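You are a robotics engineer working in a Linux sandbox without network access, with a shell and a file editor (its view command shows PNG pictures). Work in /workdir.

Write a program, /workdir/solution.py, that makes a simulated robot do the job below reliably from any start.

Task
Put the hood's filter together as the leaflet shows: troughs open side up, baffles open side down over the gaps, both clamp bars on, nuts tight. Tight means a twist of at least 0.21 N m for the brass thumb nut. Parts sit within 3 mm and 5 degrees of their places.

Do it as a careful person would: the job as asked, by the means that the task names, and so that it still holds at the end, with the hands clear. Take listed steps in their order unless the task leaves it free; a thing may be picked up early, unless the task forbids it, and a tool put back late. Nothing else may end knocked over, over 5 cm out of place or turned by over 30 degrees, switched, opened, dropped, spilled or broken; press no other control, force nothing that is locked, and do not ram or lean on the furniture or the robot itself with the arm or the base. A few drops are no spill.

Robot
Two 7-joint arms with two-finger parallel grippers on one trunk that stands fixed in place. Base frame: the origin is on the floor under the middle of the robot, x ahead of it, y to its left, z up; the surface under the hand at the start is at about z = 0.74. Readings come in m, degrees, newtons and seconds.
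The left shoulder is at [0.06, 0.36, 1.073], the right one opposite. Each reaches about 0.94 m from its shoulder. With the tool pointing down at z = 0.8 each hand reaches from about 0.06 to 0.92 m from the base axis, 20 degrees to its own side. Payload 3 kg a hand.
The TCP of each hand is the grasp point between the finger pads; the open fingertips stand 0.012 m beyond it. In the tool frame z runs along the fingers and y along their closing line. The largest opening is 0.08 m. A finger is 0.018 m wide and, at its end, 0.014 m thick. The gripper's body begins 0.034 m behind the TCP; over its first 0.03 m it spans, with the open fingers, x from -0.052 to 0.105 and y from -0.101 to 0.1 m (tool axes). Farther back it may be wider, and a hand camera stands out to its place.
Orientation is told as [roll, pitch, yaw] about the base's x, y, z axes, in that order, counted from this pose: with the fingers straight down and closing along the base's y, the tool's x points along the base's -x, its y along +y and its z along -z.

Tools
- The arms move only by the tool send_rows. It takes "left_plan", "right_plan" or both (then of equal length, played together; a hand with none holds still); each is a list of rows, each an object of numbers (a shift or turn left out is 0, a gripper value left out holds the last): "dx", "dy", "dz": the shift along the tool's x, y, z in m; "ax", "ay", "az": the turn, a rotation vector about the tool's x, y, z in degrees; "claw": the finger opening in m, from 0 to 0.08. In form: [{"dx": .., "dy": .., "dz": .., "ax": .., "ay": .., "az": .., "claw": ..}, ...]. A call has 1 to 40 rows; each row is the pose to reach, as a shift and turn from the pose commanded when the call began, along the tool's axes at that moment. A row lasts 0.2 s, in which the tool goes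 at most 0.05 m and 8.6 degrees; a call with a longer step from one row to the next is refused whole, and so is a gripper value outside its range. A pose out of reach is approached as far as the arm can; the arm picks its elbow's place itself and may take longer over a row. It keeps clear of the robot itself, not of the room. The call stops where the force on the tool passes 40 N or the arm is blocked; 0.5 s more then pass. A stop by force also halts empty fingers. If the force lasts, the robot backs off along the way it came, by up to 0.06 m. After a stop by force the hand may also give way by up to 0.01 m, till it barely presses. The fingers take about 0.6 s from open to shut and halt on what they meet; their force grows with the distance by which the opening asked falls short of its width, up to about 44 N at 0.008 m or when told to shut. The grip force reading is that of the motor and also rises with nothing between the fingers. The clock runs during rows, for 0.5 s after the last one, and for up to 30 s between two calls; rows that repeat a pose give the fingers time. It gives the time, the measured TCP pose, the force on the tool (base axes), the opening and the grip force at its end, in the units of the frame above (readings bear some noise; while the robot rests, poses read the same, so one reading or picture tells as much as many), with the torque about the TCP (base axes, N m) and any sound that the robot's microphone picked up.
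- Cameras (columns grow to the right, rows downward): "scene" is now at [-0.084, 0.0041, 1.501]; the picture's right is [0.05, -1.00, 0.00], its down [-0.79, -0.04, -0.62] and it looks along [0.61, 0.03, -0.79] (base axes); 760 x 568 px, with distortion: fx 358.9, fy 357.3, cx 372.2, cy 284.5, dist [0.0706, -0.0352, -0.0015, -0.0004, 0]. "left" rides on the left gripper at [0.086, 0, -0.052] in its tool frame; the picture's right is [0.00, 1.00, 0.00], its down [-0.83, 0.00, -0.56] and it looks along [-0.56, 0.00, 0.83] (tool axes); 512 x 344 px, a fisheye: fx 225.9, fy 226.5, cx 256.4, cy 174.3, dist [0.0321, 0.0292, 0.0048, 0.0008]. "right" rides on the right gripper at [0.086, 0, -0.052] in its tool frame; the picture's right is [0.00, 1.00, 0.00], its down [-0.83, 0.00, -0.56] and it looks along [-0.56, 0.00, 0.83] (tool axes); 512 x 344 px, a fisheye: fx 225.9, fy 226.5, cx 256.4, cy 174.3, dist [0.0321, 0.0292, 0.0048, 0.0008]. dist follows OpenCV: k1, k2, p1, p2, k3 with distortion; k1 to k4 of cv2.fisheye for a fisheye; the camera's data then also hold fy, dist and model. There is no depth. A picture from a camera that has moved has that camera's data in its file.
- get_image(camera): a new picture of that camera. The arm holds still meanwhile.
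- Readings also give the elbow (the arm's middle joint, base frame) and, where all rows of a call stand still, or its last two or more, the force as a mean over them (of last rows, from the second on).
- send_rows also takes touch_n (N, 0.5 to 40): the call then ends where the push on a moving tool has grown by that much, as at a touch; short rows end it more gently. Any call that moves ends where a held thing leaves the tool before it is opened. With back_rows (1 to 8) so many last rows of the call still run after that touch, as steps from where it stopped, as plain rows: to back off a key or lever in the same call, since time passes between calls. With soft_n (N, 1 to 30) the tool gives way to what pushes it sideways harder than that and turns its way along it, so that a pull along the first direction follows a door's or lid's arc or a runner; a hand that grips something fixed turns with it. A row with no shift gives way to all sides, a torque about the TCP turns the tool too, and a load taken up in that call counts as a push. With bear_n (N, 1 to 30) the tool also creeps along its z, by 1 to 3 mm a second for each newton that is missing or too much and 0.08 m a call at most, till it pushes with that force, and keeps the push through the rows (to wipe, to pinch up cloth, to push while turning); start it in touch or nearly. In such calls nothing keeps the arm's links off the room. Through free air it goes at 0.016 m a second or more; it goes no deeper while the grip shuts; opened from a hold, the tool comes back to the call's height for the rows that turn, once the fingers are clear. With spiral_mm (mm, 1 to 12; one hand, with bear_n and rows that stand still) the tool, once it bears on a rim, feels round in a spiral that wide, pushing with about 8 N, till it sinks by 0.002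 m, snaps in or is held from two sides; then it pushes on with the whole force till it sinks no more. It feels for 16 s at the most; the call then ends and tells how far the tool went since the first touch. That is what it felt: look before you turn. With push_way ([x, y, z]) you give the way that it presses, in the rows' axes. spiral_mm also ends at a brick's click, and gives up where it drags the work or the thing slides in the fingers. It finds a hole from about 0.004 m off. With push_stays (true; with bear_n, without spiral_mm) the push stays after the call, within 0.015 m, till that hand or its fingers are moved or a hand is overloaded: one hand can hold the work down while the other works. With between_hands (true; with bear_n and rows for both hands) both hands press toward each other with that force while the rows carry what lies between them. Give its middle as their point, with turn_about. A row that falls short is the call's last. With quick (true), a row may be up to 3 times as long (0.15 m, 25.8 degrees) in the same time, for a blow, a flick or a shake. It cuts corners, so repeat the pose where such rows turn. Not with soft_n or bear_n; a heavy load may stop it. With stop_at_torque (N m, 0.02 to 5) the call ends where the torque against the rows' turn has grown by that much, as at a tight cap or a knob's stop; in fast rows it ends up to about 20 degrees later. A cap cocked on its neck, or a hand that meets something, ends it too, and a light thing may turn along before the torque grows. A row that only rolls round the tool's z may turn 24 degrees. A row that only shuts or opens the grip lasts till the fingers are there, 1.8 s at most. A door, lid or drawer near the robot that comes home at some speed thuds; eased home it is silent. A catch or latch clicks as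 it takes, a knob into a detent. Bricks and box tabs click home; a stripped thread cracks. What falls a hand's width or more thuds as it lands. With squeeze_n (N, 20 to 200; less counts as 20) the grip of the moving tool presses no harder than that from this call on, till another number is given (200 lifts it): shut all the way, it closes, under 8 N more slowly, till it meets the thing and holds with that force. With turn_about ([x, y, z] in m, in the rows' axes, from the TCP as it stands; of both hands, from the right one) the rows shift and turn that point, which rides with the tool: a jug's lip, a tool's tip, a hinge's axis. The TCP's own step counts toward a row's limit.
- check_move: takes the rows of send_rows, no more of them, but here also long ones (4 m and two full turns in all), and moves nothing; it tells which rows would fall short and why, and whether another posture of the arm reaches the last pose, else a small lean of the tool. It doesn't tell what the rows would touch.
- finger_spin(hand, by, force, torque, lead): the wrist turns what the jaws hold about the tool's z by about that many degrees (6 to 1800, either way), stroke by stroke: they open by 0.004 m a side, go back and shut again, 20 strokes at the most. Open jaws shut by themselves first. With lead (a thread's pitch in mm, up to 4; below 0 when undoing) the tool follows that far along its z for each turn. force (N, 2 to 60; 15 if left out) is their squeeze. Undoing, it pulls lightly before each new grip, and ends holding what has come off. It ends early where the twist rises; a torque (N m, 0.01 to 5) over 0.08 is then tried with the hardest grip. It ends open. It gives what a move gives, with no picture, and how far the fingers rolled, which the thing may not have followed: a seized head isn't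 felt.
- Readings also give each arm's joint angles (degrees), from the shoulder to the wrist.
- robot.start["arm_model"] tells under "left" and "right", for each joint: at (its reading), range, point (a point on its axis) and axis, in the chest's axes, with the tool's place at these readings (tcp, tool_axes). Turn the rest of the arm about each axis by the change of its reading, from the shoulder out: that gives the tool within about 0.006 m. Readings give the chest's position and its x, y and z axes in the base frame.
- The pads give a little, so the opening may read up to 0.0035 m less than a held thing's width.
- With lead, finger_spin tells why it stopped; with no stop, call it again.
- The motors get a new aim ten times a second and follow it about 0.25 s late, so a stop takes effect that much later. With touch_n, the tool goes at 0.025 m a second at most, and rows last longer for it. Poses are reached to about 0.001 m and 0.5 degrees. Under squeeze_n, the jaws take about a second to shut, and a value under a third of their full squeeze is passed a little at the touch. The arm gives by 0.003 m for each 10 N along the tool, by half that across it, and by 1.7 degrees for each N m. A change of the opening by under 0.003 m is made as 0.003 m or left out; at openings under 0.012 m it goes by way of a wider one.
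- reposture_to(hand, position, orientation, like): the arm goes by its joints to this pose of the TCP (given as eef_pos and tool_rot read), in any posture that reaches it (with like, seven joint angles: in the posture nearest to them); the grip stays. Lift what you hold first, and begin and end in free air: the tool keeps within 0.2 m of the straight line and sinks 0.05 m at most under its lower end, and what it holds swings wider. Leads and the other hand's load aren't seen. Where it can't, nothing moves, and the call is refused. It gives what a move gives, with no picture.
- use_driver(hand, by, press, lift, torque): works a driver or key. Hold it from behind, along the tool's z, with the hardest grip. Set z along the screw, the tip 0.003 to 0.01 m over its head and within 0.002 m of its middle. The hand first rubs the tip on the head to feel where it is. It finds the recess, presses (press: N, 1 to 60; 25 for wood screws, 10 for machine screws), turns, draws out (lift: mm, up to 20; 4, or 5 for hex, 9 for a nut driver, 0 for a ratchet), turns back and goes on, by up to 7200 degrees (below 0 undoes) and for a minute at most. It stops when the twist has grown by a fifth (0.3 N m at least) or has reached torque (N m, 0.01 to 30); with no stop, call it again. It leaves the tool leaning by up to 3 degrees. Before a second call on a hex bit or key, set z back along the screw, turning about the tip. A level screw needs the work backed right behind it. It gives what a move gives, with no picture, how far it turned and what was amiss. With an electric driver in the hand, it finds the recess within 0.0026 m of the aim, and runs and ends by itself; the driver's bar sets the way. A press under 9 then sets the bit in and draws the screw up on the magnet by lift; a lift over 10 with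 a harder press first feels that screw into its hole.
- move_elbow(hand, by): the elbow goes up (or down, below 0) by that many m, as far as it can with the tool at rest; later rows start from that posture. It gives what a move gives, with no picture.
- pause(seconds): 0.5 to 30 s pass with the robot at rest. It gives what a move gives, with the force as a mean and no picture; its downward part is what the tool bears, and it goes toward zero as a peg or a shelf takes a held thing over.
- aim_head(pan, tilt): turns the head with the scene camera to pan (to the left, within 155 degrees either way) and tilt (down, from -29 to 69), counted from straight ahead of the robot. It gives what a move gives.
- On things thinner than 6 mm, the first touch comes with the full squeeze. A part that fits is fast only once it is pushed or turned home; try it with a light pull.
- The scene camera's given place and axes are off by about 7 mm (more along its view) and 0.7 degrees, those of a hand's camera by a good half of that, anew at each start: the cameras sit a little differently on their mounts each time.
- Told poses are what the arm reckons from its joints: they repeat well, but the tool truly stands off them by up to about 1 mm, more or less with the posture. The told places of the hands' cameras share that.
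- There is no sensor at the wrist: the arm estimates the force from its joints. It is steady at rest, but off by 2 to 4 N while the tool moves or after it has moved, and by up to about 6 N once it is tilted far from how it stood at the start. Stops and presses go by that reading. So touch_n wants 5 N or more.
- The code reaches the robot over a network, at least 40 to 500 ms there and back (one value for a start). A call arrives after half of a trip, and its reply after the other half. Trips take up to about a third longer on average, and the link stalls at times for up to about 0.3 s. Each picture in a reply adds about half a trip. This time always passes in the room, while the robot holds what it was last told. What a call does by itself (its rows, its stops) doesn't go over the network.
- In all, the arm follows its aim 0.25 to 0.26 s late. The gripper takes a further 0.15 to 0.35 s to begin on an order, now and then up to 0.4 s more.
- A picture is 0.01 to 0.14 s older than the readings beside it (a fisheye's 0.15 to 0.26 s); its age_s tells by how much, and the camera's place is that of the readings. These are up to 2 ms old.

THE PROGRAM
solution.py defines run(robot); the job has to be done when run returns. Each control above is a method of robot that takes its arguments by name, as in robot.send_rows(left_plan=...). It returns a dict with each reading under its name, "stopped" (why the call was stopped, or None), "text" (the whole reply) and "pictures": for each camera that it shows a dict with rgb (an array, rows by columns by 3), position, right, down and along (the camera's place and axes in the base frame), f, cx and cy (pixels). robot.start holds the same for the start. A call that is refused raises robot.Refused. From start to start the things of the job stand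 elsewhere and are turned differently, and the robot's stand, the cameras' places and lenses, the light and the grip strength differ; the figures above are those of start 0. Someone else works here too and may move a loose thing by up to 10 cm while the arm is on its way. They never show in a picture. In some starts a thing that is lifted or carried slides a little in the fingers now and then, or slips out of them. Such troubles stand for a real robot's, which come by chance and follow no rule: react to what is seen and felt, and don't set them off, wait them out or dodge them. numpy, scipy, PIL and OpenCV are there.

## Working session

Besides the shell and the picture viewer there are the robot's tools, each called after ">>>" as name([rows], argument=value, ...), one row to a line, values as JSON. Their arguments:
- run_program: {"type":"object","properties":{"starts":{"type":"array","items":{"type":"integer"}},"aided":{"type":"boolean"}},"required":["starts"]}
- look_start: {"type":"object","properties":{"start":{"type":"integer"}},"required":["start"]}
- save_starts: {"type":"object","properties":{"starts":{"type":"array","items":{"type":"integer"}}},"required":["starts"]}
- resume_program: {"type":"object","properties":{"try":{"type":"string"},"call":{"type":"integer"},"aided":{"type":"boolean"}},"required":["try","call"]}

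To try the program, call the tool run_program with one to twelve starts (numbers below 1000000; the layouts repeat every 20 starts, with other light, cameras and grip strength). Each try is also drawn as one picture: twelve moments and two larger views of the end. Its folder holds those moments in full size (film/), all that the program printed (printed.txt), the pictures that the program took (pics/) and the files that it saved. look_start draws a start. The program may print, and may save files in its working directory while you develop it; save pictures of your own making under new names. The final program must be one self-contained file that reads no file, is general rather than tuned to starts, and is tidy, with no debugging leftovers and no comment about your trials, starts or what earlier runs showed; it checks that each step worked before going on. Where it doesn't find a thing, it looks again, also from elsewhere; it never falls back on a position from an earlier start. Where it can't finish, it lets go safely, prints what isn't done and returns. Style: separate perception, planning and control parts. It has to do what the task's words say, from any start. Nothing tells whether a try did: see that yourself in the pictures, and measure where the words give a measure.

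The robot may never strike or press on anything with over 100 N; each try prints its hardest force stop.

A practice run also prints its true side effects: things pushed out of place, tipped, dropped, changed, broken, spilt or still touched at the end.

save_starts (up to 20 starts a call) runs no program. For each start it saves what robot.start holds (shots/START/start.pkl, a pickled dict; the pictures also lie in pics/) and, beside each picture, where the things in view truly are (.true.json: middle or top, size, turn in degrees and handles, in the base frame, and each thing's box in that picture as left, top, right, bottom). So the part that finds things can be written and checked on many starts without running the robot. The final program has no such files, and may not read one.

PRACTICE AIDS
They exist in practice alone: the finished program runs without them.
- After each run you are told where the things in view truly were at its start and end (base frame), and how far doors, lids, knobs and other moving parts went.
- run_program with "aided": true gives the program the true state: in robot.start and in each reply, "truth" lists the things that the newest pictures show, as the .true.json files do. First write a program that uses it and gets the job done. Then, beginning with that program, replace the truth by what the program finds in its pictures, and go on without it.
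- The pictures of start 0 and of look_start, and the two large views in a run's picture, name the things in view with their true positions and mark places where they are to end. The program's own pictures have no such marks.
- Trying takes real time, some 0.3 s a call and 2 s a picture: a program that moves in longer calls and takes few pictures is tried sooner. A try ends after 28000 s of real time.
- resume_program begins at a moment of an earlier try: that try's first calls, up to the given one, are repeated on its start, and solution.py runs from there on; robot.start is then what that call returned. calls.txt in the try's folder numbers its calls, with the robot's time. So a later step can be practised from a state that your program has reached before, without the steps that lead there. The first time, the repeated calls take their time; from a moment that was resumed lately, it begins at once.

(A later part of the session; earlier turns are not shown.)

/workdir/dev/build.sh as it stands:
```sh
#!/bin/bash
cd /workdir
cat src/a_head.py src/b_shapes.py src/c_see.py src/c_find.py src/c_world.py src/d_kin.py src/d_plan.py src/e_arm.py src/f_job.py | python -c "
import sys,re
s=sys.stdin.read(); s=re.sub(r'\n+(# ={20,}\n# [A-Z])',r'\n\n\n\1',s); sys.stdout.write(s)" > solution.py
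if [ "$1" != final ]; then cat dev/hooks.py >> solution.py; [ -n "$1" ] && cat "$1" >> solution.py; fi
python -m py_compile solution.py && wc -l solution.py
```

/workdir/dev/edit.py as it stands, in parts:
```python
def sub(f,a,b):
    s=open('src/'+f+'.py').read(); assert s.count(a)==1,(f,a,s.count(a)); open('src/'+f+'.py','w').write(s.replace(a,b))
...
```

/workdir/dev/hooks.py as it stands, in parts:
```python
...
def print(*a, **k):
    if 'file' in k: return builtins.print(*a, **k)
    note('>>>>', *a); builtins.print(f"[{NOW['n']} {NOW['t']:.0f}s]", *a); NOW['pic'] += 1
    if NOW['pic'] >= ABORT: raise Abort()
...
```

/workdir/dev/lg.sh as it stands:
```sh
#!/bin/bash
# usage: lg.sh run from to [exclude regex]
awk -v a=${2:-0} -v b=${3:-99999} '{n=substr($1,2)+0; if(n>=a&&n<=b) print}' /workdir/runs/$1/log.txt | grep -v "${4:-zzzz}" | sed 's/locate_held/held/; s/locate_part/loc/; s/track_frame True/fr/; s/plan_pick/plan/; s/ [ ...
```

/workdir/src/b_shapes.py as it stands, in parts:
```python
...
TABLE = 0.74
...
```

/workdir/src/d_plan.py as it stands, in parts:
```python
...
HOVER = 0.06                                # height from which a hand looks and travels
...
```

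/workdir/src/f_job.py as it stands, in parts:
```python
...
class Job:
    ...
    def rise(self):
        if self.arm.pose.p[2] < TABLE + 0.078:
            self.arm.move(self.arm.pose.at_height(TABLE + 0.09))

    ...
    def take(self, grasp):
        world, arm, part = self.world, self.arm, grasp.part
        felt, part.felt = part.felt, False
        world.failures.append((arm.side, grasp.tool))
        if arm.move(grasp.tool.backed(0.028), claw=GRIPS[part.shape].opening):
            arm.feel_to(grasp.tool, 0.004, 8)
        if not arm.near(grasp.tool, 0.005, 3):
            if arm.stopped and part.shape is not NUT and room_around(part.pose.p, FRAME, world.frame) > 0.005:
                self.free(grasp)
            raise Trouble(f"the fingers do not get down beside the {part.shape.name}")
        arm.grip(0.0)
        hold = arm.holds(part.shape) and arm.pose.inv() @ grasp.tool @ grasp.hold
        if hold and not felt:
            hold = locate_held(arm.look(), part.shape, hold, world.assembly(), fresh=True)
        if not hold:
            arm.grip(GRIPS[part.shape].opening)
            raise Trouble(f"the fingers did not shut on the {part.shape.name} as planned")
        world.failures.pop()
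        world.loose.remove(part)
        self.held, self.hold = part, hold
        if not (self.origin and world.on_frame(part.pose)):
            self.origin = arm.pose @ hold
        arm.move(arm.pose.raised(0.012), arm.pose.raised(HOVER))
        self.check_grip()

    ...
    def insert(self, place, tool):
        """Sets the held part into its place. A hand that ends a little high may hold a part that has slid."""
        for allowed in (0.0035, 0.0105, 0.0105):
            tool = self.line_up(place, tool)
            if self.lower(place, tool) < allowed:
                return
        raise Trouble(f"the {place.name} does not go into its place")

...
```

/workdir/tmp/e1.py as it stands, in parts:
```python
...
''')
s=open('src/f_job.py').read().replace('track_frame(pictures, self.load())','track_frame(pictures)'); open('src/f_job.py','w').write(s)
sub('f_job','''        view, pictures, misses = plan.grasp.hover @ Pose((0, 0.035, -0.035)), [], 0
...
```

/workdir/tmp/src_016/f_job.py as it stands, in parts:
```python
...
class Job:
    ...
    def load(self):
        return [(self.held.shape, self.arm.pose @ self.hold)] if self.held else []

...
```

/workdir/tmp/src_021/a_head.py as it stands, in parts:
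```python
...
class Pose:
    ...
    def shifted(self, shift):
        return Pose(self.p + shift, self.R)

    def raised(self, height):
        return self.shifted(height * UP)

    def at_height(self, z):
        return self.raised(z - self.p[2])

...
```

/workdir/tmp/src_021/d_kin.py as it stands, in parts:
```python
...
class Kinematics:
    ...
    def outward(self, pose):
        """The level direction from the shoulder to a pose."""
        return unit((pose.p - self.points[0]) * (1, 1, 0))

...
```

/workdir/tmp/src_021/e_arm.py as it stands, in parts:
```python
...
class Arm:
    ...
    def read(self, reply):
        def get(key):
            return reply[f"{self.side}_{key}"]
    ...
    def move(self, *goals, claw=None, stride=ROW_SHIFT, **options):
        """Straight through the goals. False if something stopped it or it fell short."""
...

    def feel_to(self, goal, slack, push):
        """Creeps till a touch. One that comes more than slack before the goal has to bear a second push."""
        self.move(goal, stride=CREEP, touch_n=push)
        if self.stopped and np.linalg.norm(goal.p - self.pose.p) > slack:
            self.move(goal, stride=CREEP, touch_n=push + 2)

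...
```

```bash
cd /workdir && python3 - <<'E'
import pickle, numpy as np
f=open('runs/022_start114/rec.pkl','rb'); pickle.load(f); n=0
while True:
    try: nm,k,r=pickle.load(f)
    except EOFError: break
    n+=1
    if 419<=n<=437:
        if r=='refused': print(n,nm,'refused'); continue
        rows=k.get('left_plan')
        print(n,nm,'pos',r.get('left_eef_pos'),r.get('left_tool_rot'),'q',r.get('left_joint angles'),'F',r.get('left_ft_force'),r.get('stopped'))
        if rows: print('    ',len(rows),{a:round(b,3) for a,b in rows[0].items()},{a:round(b,3) for a,b in rows[-1].items()})
        elif nm=='reposture_to': print('    ',k)
        if n in(424,425): print(r['text'][:600])
        if n==437:
            for t in r['truth']: print(t if len(str(t))<300 else str(t)[:300])
E
```

```text
419 send_rows pos [0.2569, 0.327, 0.7828] [0.1, 34.3, 1.2] q [87.7, -60.0, -108.6, 161.2, -64.3, 73.6, 52.6] F [-0.9, -0.6, -0.6] None
     1 {'dx': 0.0, 'dy': 0.001, 'dz': 0.033, 'ax': 0.13, 'ay': 0.3, 'az': 0.105, 'claw': 0.04} {'dx': 0.0, 'dy': 0.001, 'dz': 0.033, 'ax': 0.13, 'ay': 0.3, 'az': 0.105, 'claw': 0.04}
420 send_rows pos [0.2429, 0.3275, 0.7598] [0.1, 33.7, 1.2] q [89.4, -59.9, -114.5, 162.1, -69.7, 70.4, 54.1] F [-0.2, 1.3, 3.1] None
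     11 {'dx': -0.0, 'dy': -0.0, 'dz': 0.002, 'ax': 0.008, 'ay': -0.027, 'az': 0.002} {'dx': -0.001, 'dy': -0.0, 'dz': 0.027, 'ax': 0.086, 'ay': -0.3, 'az': 0.021}
421 send_rows pos [0.2428, 0.3275, 0.7599] [0.1, 33.7, 1.2] q [89.4, -59.9, -114.5, 162.1, -69.7, 70.4, 54.1] F [-0.2, 1.0, 2.9] None
     1 {'claw': 0.0} {'claw': 0.0}
422 pause pos [0.2428, 0.3275, 0.7599] [0.1, 33.7, 1.2] q [89.4, -59.9, -114.5, 162.1, -69.7, 70.4, 54.1] F [-0.2, 1.1, 2.8] None
423 get_image pos None None q None F None None
424 send_rows pos [0.2428, 0.3276, 0.7599] [0.1, 33.7, 1.2] q [89.4, -59.9, -114.5, 162.1, -69.7, 70.4, 54.1] F [-0.1, 1.2, 2.9] None
     3 {'dx': 0.007, 'dy': 0.0, 'dz': -0.01, 'ax': 0.0, 'ay': -0.0, 'az': 0.0} {'dx': 0.033, 'dy': 0.0, 'dz': -0.05, 'ax': 0.0, 'ay': -0.0, 'az': 0.0}
t: 700.6
left_eef_pos: [0.2428, 0.3276, 0.7599]
left_tool_rot: [0.1, 33.7, 1.2]
left_ft_force: [-0.1, 1.2, 2.9]
left_torque: [-0.04, -0.03, 0.19]
left_width: 0.0272
left_grip_force: 35.0
left_joint angles: [89.4, -59.9, -114.5, 162.1, -69.7, 70.4, 54.1]
left_elbow: [0.132, 0.6512, 1.2019]
left hand out of reach, approached as far as the arm can: row 1 (row 1: the arm would meet the robot's body; short by 0.012 m and 0.0 degrees)
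right_eef_pos: [0.4178, -0.5603, 0.9784]
right_tool_rot: [0.1, 0.1, -0.2]
right_ft_force: [-1.5, -0.5, -1.0]
right_torque: [0.0, -0.16, 0.13]
right_width: 0.0338
right
425 send_rows pos [0.4708, 0.306, 0.8288] [-0.3, 38.2, 1.1] q [115.9, -66.3, -106.6, 121.3, -47.5, 90.1, 45.2] F [-0.8, 1.7, 1.0] None
     6 {'dx': -0.025, 'dy': -0.004, 'dz': -0.031, 'ax': 0.014, 'ay': 0.717, 'az': 0.004} {'dx': -0.15, 'dy': -0.026, 'dz': -0.183, 'ax': 0.085, 'ay': 4.3, 'az': 0.025}
t: 702.7
left_eef_pos: [0.4708, 0.306, 0.8288]
left_tool_rot: [-0.3, 38.2, 1.1]
left_ft_force: [-0.8, 1.7, 1.0]
left_torque: [-0.03, -0.14, 0.13]
left_width: 0.0272
left_grip_force: 35.3
left_joint angles: [115.9, -66.3, -106.6, 121.3, -47.5, 90.1, 45.2]
left_elbow: [0.2619, 0.5941, 1.1779]
right_eef_pos: [0.4179, -0.5601, 0.9785]
right_tool_rot: [0.1, 0.1, -0.2]
right_ft_force: [-1.7, 0.2, 0.1]
right_torque: [-0.06, -0.15, 0.13]
right_width: 0.0338
right_grip_force: 0.1
right_joint angles: [-9.4, -16.8, -20.2, 150.9, -8.0, 45.4, -22.9]
right_elbow: [0.0379, -0.3852, 1.3979]
left joints allow 
426 reposture_to pos [0.4707, 0.3058, 0.8291] [-0.3, 38.4, 1.1] q [120.4, -54.9, -112.8, 122.4, -38.8, 83.0, 38.6] F [0.1, 2.0, 0.1] None
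     {'hand': 'left', 'position': [0.4708, 0.306, 0.8288], 'orientation': [-0.29999999999999993, 38.19999999999999, 1.1000000000000003], 'like': [120.11156348381614, -55.23485584816127, -112.5251454967485, 122.45826573804914, -39.23693640724001, 82.96251988373447, 38.97962477902286]}
427 send_rows pos [0.4705, 0.3072, 0.8291] [-0.2, 37.8, 1.1] q [119.9, -54.7, -112.6, 122.8, -39.2, 82.5, 38.6] F [-1.6, 0.1, 0.2] None
     1 {'dx': 0.0, 'dy': 0.001, 'dz': 0.001, 'ax': -0.254, 'ay': -0.4, 'az': -0.057} {'dx': 0.0, 'dy': 0.001, 'dz': 0.001, 'ax': -0.254, 'ay': -0.4, 'az': -0.057}
428 send_rows pos [0.4695, 0.3058, 0.7883] [0.4, 38.0, 1.5] q [123.5, -57.9, -117.6, 121.6, -42.4, 79.6, 39.5] F [-0.2, 0.9, 1.3] None
     1 {'dx': -0.024, 'dy': -0.001, 'dz': 0.032, 'ax': -0.154, 'ay': 0.2, 'az': -0.059} {'dx': -0.024, 'dy': -0.001, 'dz': 0.032, 'ax': -0.154, 'ay': 0.2, 'az': -0.059}
429 send_rows pos [0.4696, 0.3064, 0.7725] [0.4, 38.0, 1.4] q [124.6, -59.3, -119.4, 121.0, -43.8, 78.5, 39.6] F [-0.6, 0.5, 1.7] stopped in row 9 (left hand): the force on the tool changed by as much as was asked; the commanded pose now lies on the row's line, as far along as the tool got
     15 {'dx': -0.001, 'dy': 0.0, 'dz': 0.002, 'ax': 0.013, 'ay': -0.0, 'az': 0.017} {'dx': -0.022, 'dy': 0.0, 'dz': 0.028, 'ax': 0.199, 'ay': -0.001, 'az': 0.257}
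430 send_rows pos [0.4696, 0.3063, 0.7724] [0.4, 38.0, 1.4] q [124.6, -59.3, -119.4, 121.0, -43.8, 78.5, 39.6] F [-0.8, 0.3, 1.8] None
     1 {'claw': 0.04} {'claw': 0.04}
431 send_rows pos [0.4817, 0.3073, 0.8291] [-0.3, 37.8, 1.0] q [121.5, -55.2, -113.3, 120.5, -39.0, 83.3, 38.1] F [0.2, 1.1, -0.4] None
     2 {'dx': 0.0, 'dy': 0.0, 'dz': -0.02, 'ax': -0.0, 'ay': 0.0, 'az': -0.0} {'dx': 0.025, 'dy': 0.0, 'dz': -0.052, 'ax': -0.0, 'ay': 0.0, 'az': -0.0}
432 send_rows pos [0.4213, 0.5587, 0.9806] [0.0, 0.3, -0.3] q [47.8, -55.3, -72.9, 145.6, -56.3, 70.8, 12.5] F [-1.9, 0.6, 0.4] None
     7 {'dx': 0.02, 'dy': 0.036, 'dz': -0.012, 'ax': -0.127, 'ay': -5.399, 'az': 0.129} {'dx': 0.138, 'dy': 0.253, 'dz': -0.085, 'ax': -0.619, 'ay': -37.797, 'az': 1.062}
433 reposture_to pos [0.4212, 0.5584, 0.9806] [0.1, 0.2, -0.3] q [36.8, -36.1, -65.5, 147.9, -40.2, 56.5, 1.1] F [-1.3, 2.8, -0.3] None
     {'hand': 'left', 'position': [0.4213, 0.5587, 0.9806], 'orientation': [0.0, 0.30000000000000676, -0.3], 'like': [35.9574965412632, -34.894702625483625, -64.77411449301431, 147.95788387218886, -38.78028877628507, 55.820033087510026, -0.010634304212857684]}
434 reposture_to pos [0.4214, 0.5588, 0.9803] [0.0, 0.2, -0.3] q [10.2, -20.0, -39.7, 149.9, -17.5, 47.2, -15.9] F [-1.8, 1.7, 1.5] None
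     {'hand': 'left', 'position': [0.4213, 0.5587, 0.9806], 'orientation': [0.0, 0.30000000000000676, -0.3], 'like': [12.033157303617452, -20.514891192466767, -41.525401877379586, 149.8096431497827, -18.411730406741235, 47.64017209567341, -15.237836542572342]}
435 reposture_to pos [0.421, 0.5587, 0.9805] [0.0, 0.2, -0.3] q [-13.5, -16.3, -15.6, 150.4, -6.2, 45.6, -24.4] F [-2.1, 0.2, 2.5] None
     {'hand': 'left', 'position': [0.4213, 0.5587, 0.9806], 'orientation': [0.0, 0.30000000000000676, -0.3], 'like': [-13.61414638603369, -16.358548515000663, -15.733241993700421, 150.5999399588398, -6.162918421934627, 45.34085794158858, -24.412006335424806]}
436 aim_head pos [0.4212, 0.5587, 0.9808] [0.1, 0.2, -0.3] q [-13.4, -16.3, -15.7, 150.4, -6.3, 45.6, -24.4] F [-2.0, 0.2, 2.5] None
437 get_image pos None None q None F None None
{'name': 'filter frame', 'centre': [0.507, 0.104, 0.761], 'size': [0.262, 0.212, 0.042], 'yaw': -90.0, 'tilt': 0, 'foot_top_z': [0.74, 0.782]}
{'name': 'short steel trough', 'centre': [0.508, 0.163, 0.751], 'size': [0.042, 0.168, 0.014], 'yaw': 90.0, 'tilt': 0, 'foot_top_z': [0.744, 0.758]}
{'name': 'short steel trough', 'centre': [0.507, 0.043, 0.751], 'size': [0.042, 0.168, 0.014], 'yaw': 90.0, 'tilt': 0, 'foot_top_z': [0.744, 0.758]}
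{'name': 'short steel trough', 'centre': [0.508, 0.104, 0.751], 'size': [0.042, 0.168, 0.014], 'yaw': -90.0, 'tilt': 0, 'foot_top_z': [0.744, 0.758]}
{'name': 'long steel baffle', 'centre': [0.508, 0.194, 0.758], 'size': [0.042, 0.2, 0.016], 'yaw': 90.0, 'tilt': 0, 'foot_top_z': [0.75, 0.766]}
{'name': 'long steel baffle', 'centre': [0.508, 0.134, 0.758], 'size': [0.042, 0.2, 0.016], 'yaw': -90.0, 'tilt': 0, 'foot_top_z': [0.75, 0.766]}
{'name': 'long steel baffle', 'centre': [0.508, 0.075, 0.758], 'size': [0.042, 0.2, 0.016], 'yaw': -90.0, 'tilt': 0, 'foot_top_z': [0.75, 0.766]}
{'name': 'long steel baffle', 'centre': [0.508, 0.013, 0.758], 'size': [0.042, 0.2, 0.016], 'yaw': 90.0, 'tilt': 0, 'foot_top_z': [0.75, 0.766]}
{'name': 'blue clamp bar', 'centre': [0.601, 0.103, 0.77], 'size': [0.262, 0.023, 0.008], 'yaw': -90.0, 'tilt': 0, 'foot_top_z': [0.766, 0.774]}
{'name': 'blue clamp bar', 'centre': [0.413, 0.105, 0.77], 'size': [0.262, 0.023, 0.008], 'yaw': -90.0, 'tilt': 0, 'foot_top_z': [0.766, 0.774]}
{'name': 'brass thumb nut', 'centre': [0.3, 0.45, 0.759], 'size': [0.028, 0.027, 0.014], 'yaw': 47.0, 'tilt': 0, 'foot_top_z': [0.752, 0.766]}
{'name': 'brass thumb nut', 'centre': [0.467, 0.307, 0.765], 'size': [0.028, 0.027, 0.014], 'yaw': 92.0, 'tilt': 90, 'foot_top_z': [0.752, 0.779]}
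{'name': 'teal t-shirt', 'centre': [0.545, -0.548, 0.762], 'corners': [[0.429, -0.604, 0.745], [0.563, -0.659, 0.755], [0.64, -0.545, 0.756], [0.514, -0.442, 0.75]], 'top_z': 0.805, 'own_corners': [[0.568, -0.599, 0.743], [0.539, -0.544, 0.742], [0.607, -0.516, 0.741], [0.43, -0.592, 0.741]], 'lies_
{'name': 'trough board', 'centre': [0.447, 0.382, 0.746], 'size': [0.256, 0.326, 0.012], 'yaw': -87.0, 'tilt': 0, 'foot_top_z': [0.74, 0.752]}
{'name': 'baffle board', 'centre': [0.42, -0.22, 0.746], 'size': [0.256, 0.326, 0.012], 'yaw': -90.0, 'tilt': 0, 'foot_top_z': [0.74, 0.752]}
```

```bash
cd /workdir && for d in runs/022_*; do echo "== $d: $(tail -1 $d/calls.txt)"; grep -h -v '^\[' $d/printed.txt | cut -c1-150 | head -20; grep -c "fell short" $d/log.txt; done
```

```text
== runs/022_start105: 530 1207.3 s send_rows
0
== runs/022_start114: 655 1343.6 s reposture_to
4
== runs/022_start119: 618 1493.3 s send_rows
0
== runs/022_start120: 666 1492.5 s send_rows
2
== runs/022_start123: 565 1396.0 s send_rows
0
== runs/022_start127: 628 1602.1 s reposture_to
2
== runs/022_start130: 582 1300.7 s reposture_to
0
== runs/022_start134: 602 1273.2 s reposture_to
3
== runs/022_start137: 585 1331.3 s reposture_to
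1
== runs/022_start154: 638 1311.8 s reposture_to
0
```

```bash
cd /workdir && grep -h "fell short\|out of reach" runs/022_*/log.txt runs/020_*/log.txt | cut -c1-200 | head -60
```

```text
[115 200s] move fell short (-28.1,103.3,-4.5,-0.4,-0.2,39.7) {'claw': None} q [22.0, 14.0, -7.0, 146.0, 5.0, 20.0, -29.0]
[138 247s] move fell short (-0.2,-0.8,0.5,0.0,0.0,0.0) {} q [8.0, 11.0, -9.0, 150.0, 5.0, 19.0, -59.0]
[424 701s]    send_rows left hand out of reach, approached as far as the arm can: row 1 (row 1: the arm would meet the robot's body; short by 0.012 m and 0.0 degrees)
[424 701s] move fell short (-33.3,0.0,49.9,0.0,0.0,0.0) {} q [89.0, -60.0, -114.0, 162.0, -70.0, 70.0, 54.0]
[453 747s] move fell short (-0.4,0.4,-0.4,0.2,-0.3,0.3) {} q [111.0, 12.0, -119.0, 171.0, -7.0, 32.0, -34.0]
[510 1052s]    send_rows left hand out of reach, approached as far as the arm can: row 1 (row 1: the arm would meet the robot's body; short by 0.018 m and 0.0 degrees)
[510 1052s] move fell short (-0.8,0.2,-17.8,0.0,0.1,-0.0) {'claw': 0.04} q [60.0, -5.0, -79.0, 174.0, -35.0, 9.0, -13.0]
[553 1120s] move fell short (-46.9,171.0,14.6,-0.0,0.0,18.1) {'claw': None} q [20.0, 6.0, 4.0, 154.0, -2.0, 20.0, 13.0]
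[157 327s] move fell short (-0.4,0.6,0.5,0.2,-0.1,0.1) {} q [10.0, 7.0, 1.0, 157.0, 9.0, 13.0, -86.0]
[518 1214s]    send_rows left hand out of reach, approached as far as the arm can: row 1 (row 1: the arm would meet the robot's body; short by 0.012 m and 0.0 degrees)
[518 1214s] move fell short (-33.7,0.1,49.6,0.0,0.0,0.0) {} q [87.0, -68.0, -109.0, 161.0, -80.0, 91.0, 33.0]
[488 955s]    send_rows left hand out of reach, approached as far as the arm can: row 8 (row 8: the arm would meet the robot's body; short by 0.004 m and 0.0 degrees)
[489 956s]    send_rows left hand out of reach, approached as far as the arm can: row 1 (row 1: the arm would meet the robot's body; short by 0.025 m and 0.0 degrees)
[489 956s] move fell short (-18.5,0.1,46.1,0.0,0.0,0.0) {} q [59.0, -69.0, -104.0, 161.0, -83.0, 83.0, 34.0]
[490 957s]    send_rows left hand out of reach, approached as far as the arm can: row 1 (row 1: the arm would meet the robot's body; short by 0.025 m and 0.0 degrees)
[490 957s] move fell short (-18.6,0.2,46.1,0.0,0.0,0.0) {} q [59.0, -69.0, -104.0, 161.0, -83.0, 83.0, 34.0]
[516 1002s]    send_rows left hand out of reach, approached as far as the arm can: row 1 (row 1: the arm would meet the robot's body; short by 0.008 m and 0.0 degrees)
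[516 1002s] move fell short (-20.6,0.1,51.4,0.0,0.1,-0.0) {} q [55.0, -60.0, -109.0, 161.0, -76.0, 68.0, 54.0]
[113 211s] move fell short (-0.1,-0.3,0.0,0.0,0.0,0.0) {} q [0.0, 18.0, -0.0, 138.0, -0.0, 24.0, -114.0]
[349 728s]    send_rows left hand out of reach, approached as far as the arm can: row 1 (row 1: the arm would meet the robot's body; short by 0.013 m and 0.0 degrees)
[349 728s] move fell short (0.6,0.3,-13.4,0.3,0.1,0.1) {'claw': 0.04} q [59.0, -3.0, -86.0, 174.0, -27.0, 7.0, -30.0]
[509 997s]    send_rows left hand out of reach, approached as far as the arm can: row 1 (row 1: the arm would meet the robot's body; short by 0.012 m and 0.0 degrees)
[509 997s] move fell short (-33.5,0.1,49.9,0.0,0.0,0.0) {} q [90.0, -62.0, -109.0, 162.0, -78.0, 86.0, 32.0]
[240 417s] move fell short (-0.1,-0.2,-0.0,0.0,0.1,0.0) {} q [72.0, -9.0, -84.0, 168.0, -34.0, 16.0, -92.0]
[43 87s] move fell short (-0.7,-0.4,0.8,-0.3,-0.0,0.1) {} q [6.0, 28.0, 2.0, 121.0, -1.0, 32.0, -84.0]
[60 120s] move fell short (0.4,-0.8,-0.1,-0.2,0.1,0.0) {} q [6.0, 28.0, 2.0, 120.0, -2.0, 32.0, -84.0]
[256 404s] move fell short (0.4,-0.3,-0.2,-0.1,0.2,0.0) {} q [92.0, 44.0, -26.0, 97.0, 25.0, 45.0, -34.0]
[107 200s] move fell short (-58.6,166.7,-5.5,0.0,0.1,62.7) {'claw': None} q [14.0, 32.0, -3.0, 114.0, 3.0, 35.0, -50.0]
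[470 1022s] move fell short (0.6,-0.4,0.7,0.0,0.0,0.0) {} q [7.0, 6.0, -12.0, 158.0, 4.0, 17.0, -39.0]
```

```bash
cd /workdir && grep -n -B8 -A3 "fell short" dev/*.py | head -50; W=220 dev/lg.sh 022_start114 134 140;  W=220 dev/lg.sh 022_start134 470 530
```

```text
dev/hooks.py-57-spy(G, 'plan_pick', lambda r, *a: f'{r.arm.side} {r.grasp.part.shape.name} {tf(r.grasp.tool)} cost {r.grasp.cost:.0f}/{r.cost:.0f} lean {r.grasp.lean} to {tf(r.destination)}' if r else 'NONE')
dev/hooks.py-58-spy(World, 'track_frame', lambda r, w, P, *a: f'{r} n{len(P)} {pf(w.frame)}' + sup(3) + true_of('frame', w.frame))
dev/hooks.py-59-spy(World, 'find_nut_on', lambda r, w, pl, P, drop: f'{pl.name} {r[0]} {sf((w.frame @ pl.seat).step_to(r[1]))} drop {drop*1000:.1f}' + sup(1) + true_of('nut', r[1]))
dev/hooks.py-60-spy(World, 'survey', lambda r, w, p, s, e: ' '.join(f'{x.shape.name[:3]}{x.score:.2f}({x.pose.p[0]:.2f},{x.pose.p[1]:.2f})' for x in w.loose if x.shape in kin_of(s)))
dev/hooks.py-61-spy(G, 'find_fallen', lambda r, p, b, s, f: r and pf(r) + true_of(s.name, r))
dev/hooks.py-62-spy(Job, 'lower', lambda r, j, pl, tool: f'{pl.name} {r*1000:.1f} rest {sf(tool.step_to(j.arm.pose))} w {j.arm.width} F {j.arm.reply[j.arm.side+"_ft_force"]}')
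dev/hooks.py-63-spy(Job, 'feel_top', lambda r, j, pl, pose: f'{pl.name} {r[0]} excess {(r[1].p[2] - TABLE - pl.seat.p[2])*1000:.1f}')
dev/hooks.py-64-spy(Arm, 'grip', lambda r, a, o: f'{o} -> {a.width} at {tf(a.pose)}')
dev/hooks.py:65:spy(Arm, 'move', lambda r, a, *g, **k: not r and 'touch_n' not in k and f'fell short {sf(g[-1].step_to(a.pose))} {k} q {np.degrees(a.joints).round().tolist()}')
dev/hooks.py-66-# checkpoints for resume_program
dev/hooks.py-67-SHAPES = {s.name: s for s in (TROUGH, BAFFLE, BAR, NUT)}
dev/hooks.py-68-raw = lambda p: None if p is None else (p.p.tolist(), p.R.tolist())
[135] grip .0 -> .0416 at (495.7,373.4,766.6|.2,-.1,-53.5)
[137] held trough (-4.9,.4,7.1|.2,.1,-.2) err .1,.6,.5 /-.3 T0,759 sup .84|.84|.96/119,.84|.84|.96/119
[138]    send_rows stopped in row 3 (left hand): the held thing left the tool; the commanded pose is now the measured one
[138] move fell short (-.2,-.8,.5,.0,.0,.0) {} q [8.0, 11.0, -9.0, 150.0, 5.0, 19.0, -59.0]
[139] >>>> Trying again: the trough slipped out of the fingers.
[139] ==== trough 3
[473] survey nut0.78(.28,.46)
[473] plan left nut (284.6,463.8,768.0|.0,22.0,-30.0) cost 22/46 lean 22.0 to (470.0,417.4,769.0|.0,22.0,-30.0)
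[479] loc nut n1 (271.9,453.6,752.6|-12.4,12.7,6.2) sup .94|.94|.94/61 err -1.1,-3.4,-6.4 /-36.4 T0,759
[479] plan left nut (275.1,451.8,760.0|.0,34.0,-30.0) cost 56/61 lean 34.0 to (470.0,406.6,769.0|.0,34.0,-30.0)
[482] loc nut n2 (273.7,456.8,759.0|.0,.0,7.6) sup .88|.94|.90/54 err .7,-.2,.0 /-36.4 T0,759
[482] plan left nut (276.5,456.8,767.9|.0,22.0,.0) cost 24/30 lean 22.0 to (470.0,411.2,769.0|.0,22.0,.0)
[485] loc nut n2 (273.7,457.2,759.0|.0,.0,7.6) sup .85|.78|.85/53 err .7,.2,.0 /-36.4 T0,759
[485] plan left nut (276.5,457.2,767.9|.0,22.0,.0) cost 24/30 lean 22.0 to (470.0,411.5,769.0|.0,22.0,.0)
[488]    send_rows left hand out of reach, approached as far as the arm can: row 8 (row 8: the arm would meet the robot's body; short by .004 m and .0 degrees)
[488] >>>> Trying again: the fingers do not get down beside the nut.
[489]    send_rows left hand out of reach, approached as far as the arm can: row 1 (row 1: the arm would meet the robot's body; short by .025 m and .0 degrees)
[489] move fell short (-18.5,.1,46.1,.0,.0,.0) {} q [59.0, -69.0, -104.0, 161.0, -83.0, 83.0, 34.0]
[489] ==== near nut
[490]    send_rows left hand out of reach, approached as far as the arm can: row 1 (row 1: the arm would meet the robot's body; short by .025 m and .0 degrees)
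[490] move fell short (-18.6,.2,46.1,.0,.0,.0) {} q [59.0, -69.0, -104.0, 161.0, -83.0, 83.0, 34.0]
[496] take_overview (506.0,114.1,739.4|.1,-.5,6.7) leaf (178.8,40.7,-1.2|-.3,.5,-14.6) draw -4
[500] survey nut1.00(.27,.46)
[500] plan left nut (276.1,458.6,767.9|.0,22.0,30.0) cost 24/44 lean 22.0 to (470.0,412.7,769.0|.0,22.0,30.0)
[506] loc nut n1 (273.4,457.0,759.0|.0,.0,7.6) sup .82|.82|.86/60 err .4,-.0,.0 /-36.4 T0,759
[506] plan left nut (275.8,458.4,767.9|.0,22.0,30.0) cost 24/34 lean 22.0 to (470.0,412.5,769.0|.0,22.0,30.0)
[509] loc nut n2 (273.3,457.3,759.0|.0,.0,7.6) sup .82|.82|.83/59 err .3,.3,.0 /-36.4 T0,759
[509] plan left nut (275.8,458.7,767.9|.0,22.0,30.0) cost 24/34 lean 22.0 to (470.0,412.8,769.0|.0,22.0,30.0)
[513] grip .0 -> .027 at (275.7,458.7,767.0|-.1,21.9,29.8)
[515] held nut (-1.0,.1,8.8|-.2,-21.8,-.2) err .6,.6,-.6 /-14.0 T0,759 sup .62|.62|.56/74,.63|.63|.54/74
[516]    send_rows left hand out of reach, approached as far as the arm can: row 1 (row 1: the arm would meet the robot's body; short by .008 m and .0 degrees)
[516] move fell short (-20.6,.1,51.4,.0,.1,-.0) {} q [55.0, -60.0, -109.0, 161.0, -76.0, 68.0, 54.0]
[521] grip .04 -> .04 at (470.0,412.8,767.2|.0,22.0,29.8)
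[522] ==== near nut
[528] take_overview (506.0,114.1,739.4|.1,-.5,6.7) leaf (178.8,40.7,-1.2|-.3,.5,-14.6) draw -4
[528] survey nut0.95(.47,.41)
[528] plan left nut (472.5,415.0,768.5|.0,.0,-30.0) cost 0/16 lean None to (412.2,102.9,794.0|.1,-.5,6.7)
```

```bash
cd /workdir && python3 - <<'E'
import sys
sys.path.insert(0,'dev')
from edit import *
sub('src/e_arm.py','''    def feel_to(self, goal, slack, push):''','''    def lift(self, height):
        """Goes straight up, or up and outward where the arm is folded too tightly for that."""
        start = self.pose
        if not self.move(start.raised(0.012), start.raised(height)) and not self.stopped:
            self.move(start.raised(height).shifted(0.7 * height * self.kinematics.outward(start)))

    def feel_to(self, goal, slack, push):''')
sub('src/f_job.py','''            self.arm.move(self.arm.pose.at_height(TABLE + 0.09))''','''            self.arm.lift(TABLE + 0.09 - self.arm.pose.p[2])''')
sub('src/f_job.py','''        arm.move(arm.pose.raised(0.012), arm.pose.raised(HOVER))
''','''        arm.lift(HOVER)
''')
E
cat dev/edit.py | head -20; diff -r src tmp/src_021
cat > solution.py <<'E'
import numpy as np
from scipy.spatial.transform import Rotation
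D=np.diag([-1.,1,-1])
def run(robot):
    r=robot.pause(seconds=0.5)
    R=Rotation.from_euler('xyz',r['left_tool_rot'],degrees=True).as_matrix()@D
    p=np.array(r['left_eef_pos']); out=(p-[.06,.36,0])*[1,1,0]; out/=np.linalg.norm(out)
    print(p,r['left_joint angles'])
    def rows(v,n): 
        return [dict(zip(('dx','dy','dz'),map(float,R.T@v*(k+1)/n))) for k in range(n)]
    r=robot.send_rows(left_plan=rows(np.array([0,0,.06]),3)); print(r['left_eef_pos'],r['stopped'],r['left_joint angles'])
    r=robot.send_rows(left_plan=rows(np.array([0,0,.06])+.042*out,2)); print(r['left_eef_pos'],r['stopped'],r['left_joint angles'], 'out of reach' in r['text'])
E
head -3 runs/022_start114/calls.txt; ls -d /workdir/runs/022_start114 -l
```

```text
def sub(f,a,b):
    s=open('src/'+f+'.py').read(); assert s.count(a)==1,(f,a,s.count(a)); open('src/'+f+'.py','w').write(s.replace(a,b))
def cut(f,a,z,b):
    s=open('src/'+f+'.py').read(); i=s.index(a); j=s.index(z,i) if z else len(s); open('src/'+f+'.py','w').write(s[:i]+b+s[j:])
1 2.4 s send_rows
2 6.3 s send_rows
3 7.5 s aim_head
drwxr-xr-x 4 agent agent 4096 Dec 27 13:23 /workdir/runs/022_start114Traceback (most recent call last):
  File "<stdin>", line 4, in <module>
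  File "/workdir/dev/edit.py", line 2, in sub
    s=open('src/'+f+'.py').read(); assert s.count(a)==1,(f,a,s.count(a)); open('src/'+f+'.py','w').write(s.replace(a,b))
      ~~~~^^^^^^^^^^^^^^^^
FileNotFoundError: [Errno 2] No such file or directory: 'src/src/e_arm.py.py'
```

```bash
cd /workdir && python3 - <<'E'
import sys
sys.path.insert(0,'dev')
from edit import *
sub('e_arm','''    def feel_to(self, goal, slack, push):''','''    def lift(self, height):
        """Goes straight up, or up and outward where the arm is folded too tightly for that."""
        start = self.pose
        if not self.move(start.raised(0.012), start.raised(height)) and not self.stopped:
            self.move(start.raised(height).shifted(0.7 * height * self.kinematics.outward(start)))

    def feel_to(self, goal, slack, push):''')
sub('f_job','''            self.arm.move(self.arm.pose.at_height(TABLE + 0.09))''','''            self.arm.lift(TABLE + 0.09 - self.arm.pose.p[2])''')
sub('f_job','''        arm.move(arm.pose.raised(0.012), arm.pose.raised(HOVER))
''','''        arm.lift(HOVER)
''')
E
diff -r src tmp/src_021
```

```text
diff -r src/e_arm.py tmp/src_021/e_arm.py
60,65d59
<     def lift(self, height):
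<         """Goes straight up, or up and outward where the arm is folded too tightly for that."""
<         start = self.pose
<         if not self.move(start.raised(0.012), start.raised(height)) and not self.stopped:
<             self.move(start.raised(height).shifted(0.7 * height * self.kinematics.outward(start)))
< 
diff -r src/f_job.py tmp/src_021/f_job.py
51c51
<             self.arm.lift(TABLE + 0.09 - self.arm.pose.p[2])
---
>             self.arm.move(self.arm.pose.at_height(TABLE + 0.09))
230c230
<         arm.lift(HOVER)
---
>         arm.move(arm.pose.raised(0.012), arm.pose.raised(HOVER))
```

>>> resume_program(try="022_start114", call=422)

```text
start 114: the program ran to its end; ended at 703 s after 3 calls; force stops 0; side effects: bf nut1 is still touched; picture: runs/023_start114/film.png
truly, at the start (base frame, m): filter frame middle [0.514, 0.104, 0.761], turned -90.0 degrees; short steel trough middle [0.535, 0.38, 0.759], turned -2.0 degrees; short steel trough middle [0.47, 0.348, 0.759], turned -1.0 degrees; short steel trough middle [0.393, 0.476, 0.759], turned -178.0 degrees; long steel baffle middle [0.533, -0.248, 0.76], turned -175.0 degrees; long steel baffle middle [0.458, -0.224, 0.76], turned 0.0 degrees; long steel baffle middle [0.382, -0.302, 0.76], turned -11.0 degrees; long steel baffle middle [0.304, -0.224, 0.76], turned -2.0 degrees; blue clamp bar middle [0.278, 0.08, 0.764], turned -90.0 degrees; blue clamp bar middle [0.334, 0.08, 0.764], turned -90.0 degrees; brass thumb nut middle [0.275, 0.455, 0.759], turned 44.0 degrees; brass thumb nut middle [0.245, 0.326, 0.753], turned 94.0 degrees; filter leaflet middle [0.773, 0.156, 0.873], turned -98.0 degrees; baffle board middle [0.42, -0.22, 0.746], turned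 -90.0 degrees; trough board middle [0.42, 0.38, 0.746], turned -90.0 degrees
truly, at the end (base frame, m): filter frame middle [0.507, 0.104, 0.761], turned -90.0 degrees; short steel trough middle [0.508, 0.163, 0.751], turned 90.0 degrees; short steel trough middle [0.507, 0.043, 0.751], turned 90.0 degrees; short steel trough middle [0.508, 0.104, 0.751], turned -90.0 degrees; long steel baffle middle [0.508, 0.194, 0.758], turned 90.0 degrees; long steel baffle middle [0.508, 0.134, 0.758], turned -90.0 degrees; long steel baffle middle [0.508, 0.075, 0.758], turned -90.0 degrees; long steel baffle middle [0.508, 0.013, 0.758], turned 90.0 degrees; blue clamp bar middle [0.601, 0.103, 0.77], turned -90.0 degrees; blue clamp bar middle [0.413, 0.105, 0.77], turned -90.0 degrees; brass thumb nut middle [0.275, 0.455, 0.759], turned 44.0 degrees; brass thumb nut middle [0.286, 0.32, 0.814], turned 92.0 degrees; trough board middle [0.42, 0.38, 0.746], turned -90.0 degrees; teal t-shirt middle [0.545, -0.548, 0.762], its own corners (two of the hem, then the upper outer ends) [[0.568, -0.599, 0.743], [0.539, -0.544, 0.742], [0.607, -0.516, 0.741], [0.43, -0.592, 0.741]], the middle of its top edge [0.51, -0.503, 0.742], 22% lying open; clamp bar board middle [0.306, 0.08, 0.75], turned -90.0 degrees; baffle board middle [0.42, -0.22, 0.746], turned -90.0 degrees
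[0.243  0.3276 0.76  ] [89.4, -59.9, -114.5, 162.1, -69.7, 70.4, 54.1]
[0.243, 0.3276, 0.76] None [89.4, -59.9, -114.5, 162.1, -69.7, 70.4, 54.1]
[0.2842, 0.3201, 0.82] None [86.9, -60.4, -99.8, 158.8, -56.8, 77.7, 51.9] False
```

```bash
cd /workdir && dev/build.sh final && cp solution.py tmp/final_024.py && python3 -c "import ast;ast.parse(open('solution.py').read())" && for d in runs/01[3-9]_* runs/02[0-2]_*; do f=$d/log.txt; [ -f $f ] || f=$d/printed.txt; s=$(grep -c "slipped out" $f); t=$(grep -c "Trying again" $f); e=$(grep -h -o "Not done.*\|The filter is assembled" $f $d/printed.txt| head -1 | cut -c1-60); echo "$(basename $d) slips=$s troubles=$t $e"; done | awk '{printf "%s\n",$0}' | grep -v "troubles=0 The filter"
```

```text
1921 solution.py
013_start0 slips=0 troubles=8 
013_start13 slips=1 troubles=8 
013_start16 slips=0 troubles=8 
013_start3 slips=2 troubles=8 
014_start0 slips=0 troubles=6 
014_start1 slips=0 troubles=6 
014_start13 slips=1 troubles=5 The filter is assembled
014_start16 slips=0 troubles=6 
014_start3 slips=1 troubles=6 
014_start4 slips=0 troubles=6 
015_start13 slips=0 troubles=0 
016_start0 slips=0 troubles=8 
016_start1 slips=7 troubles=22 Not done: baffle 1, baffle 2, baffle 3, baffle 4.
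016_start10 slips=1 troubles=8 
016_start12 slips=12 troubles=34 Not done: baffle 3, baffle 4.
016_start14 slips=0 troubles=8 
016_start16 slips=0 troubles=8 
016_start17 slips=0 troubles=1 The filter is assembled
016_start3 slips=2 troubles=5 The filter is assembled
016_start5 slips=9 troubles=21 Not done: baffle 1, baffle 2, baffle 3, baffle 4.
016_start6 slips=2 troubles=14 Not done: far bar, far nut, near nut.
016_start7 slips=0 troubles=8 
016_start8 slips=12 troubles=30 Not done: baffle 3, baffle 4.
017_start0 slips=0 troubles=0 
017_start10 slips=1 troubles=1 The filter is assembled
017_start13 slips=2 troubles=3 
017_start14 slips=0 troubles=4 The filter is assembled
017_start16 slips=0 troubles=14 
017_start17 slips=0 troubles=1 The filter is assembled
017_start19 slips=0 troubles=2 The filter is assembled
017_start3 slips=2 troubles=2 The filter is assembled
017_start4 slips=2 troubles=6 The filter is assembled
017_start7 slips=3 troubles=14 
017_start9 slips=0 troubles=5 The filter is assembled
018_start20 slips=0 troubles=0 
018_start21 slips=1 troubles=1 
018_start22 slips=0 troubles=0 
018_start26 slips=0 troubles=0 
018_start27 slips=0 troubles=0 
018_start28 slips=0 troubles=0 
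018_start31 slips=1 troubles=14 
018_start32 slips=0 troubles=0 
018_start33 slips=0 troubles=0 
018_start35 slips=1 troubles=1 
018_start36 slips=0 troubles=1 
019_start31 slips=0 troubles=0 
020_start40 slips=0 troubles=1 The filter is assembled
020_start46 slips=0 troubles=11 Not done: far nut, near nut.
020_start48 slips=1 troubles=1 The filter is assembled
020_start52 slips=2 troubles=2 The filter is assembled
020_start53 slips=1 troubles=1 The filter is assembled
020_start56 slips=2 troubles=2 The filter is assembled
021_start103 slips=1 troubles=1 The filter is assembled
021_start104 slips=1 troubles=1 The filter is assembled
021_start105 slips=0 troubles=2 The filter is assembled
021_start113 slips=1 troubles=1 The filter is assembled
021_start116 slips=0 troubles=1 The filter is assembled
021_start118 slips=0 troubles=1 The filter is assembled
021_start119 slips=0 troubles=1 The filter is assembled
022_start114 slips=3 troubles=3 The filter is assembled
022_start120 slips=1 troubles=3 The filter is assembled
022_start127 slips=1 troubles=1 The filter is assembled
022_start134 slips=0 troubles=1 The filter is assembled
022_start137 slips=1 troubles=1 The filter is assembled
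022_start154 slips=0 troubles=1 The filter is assembled
```

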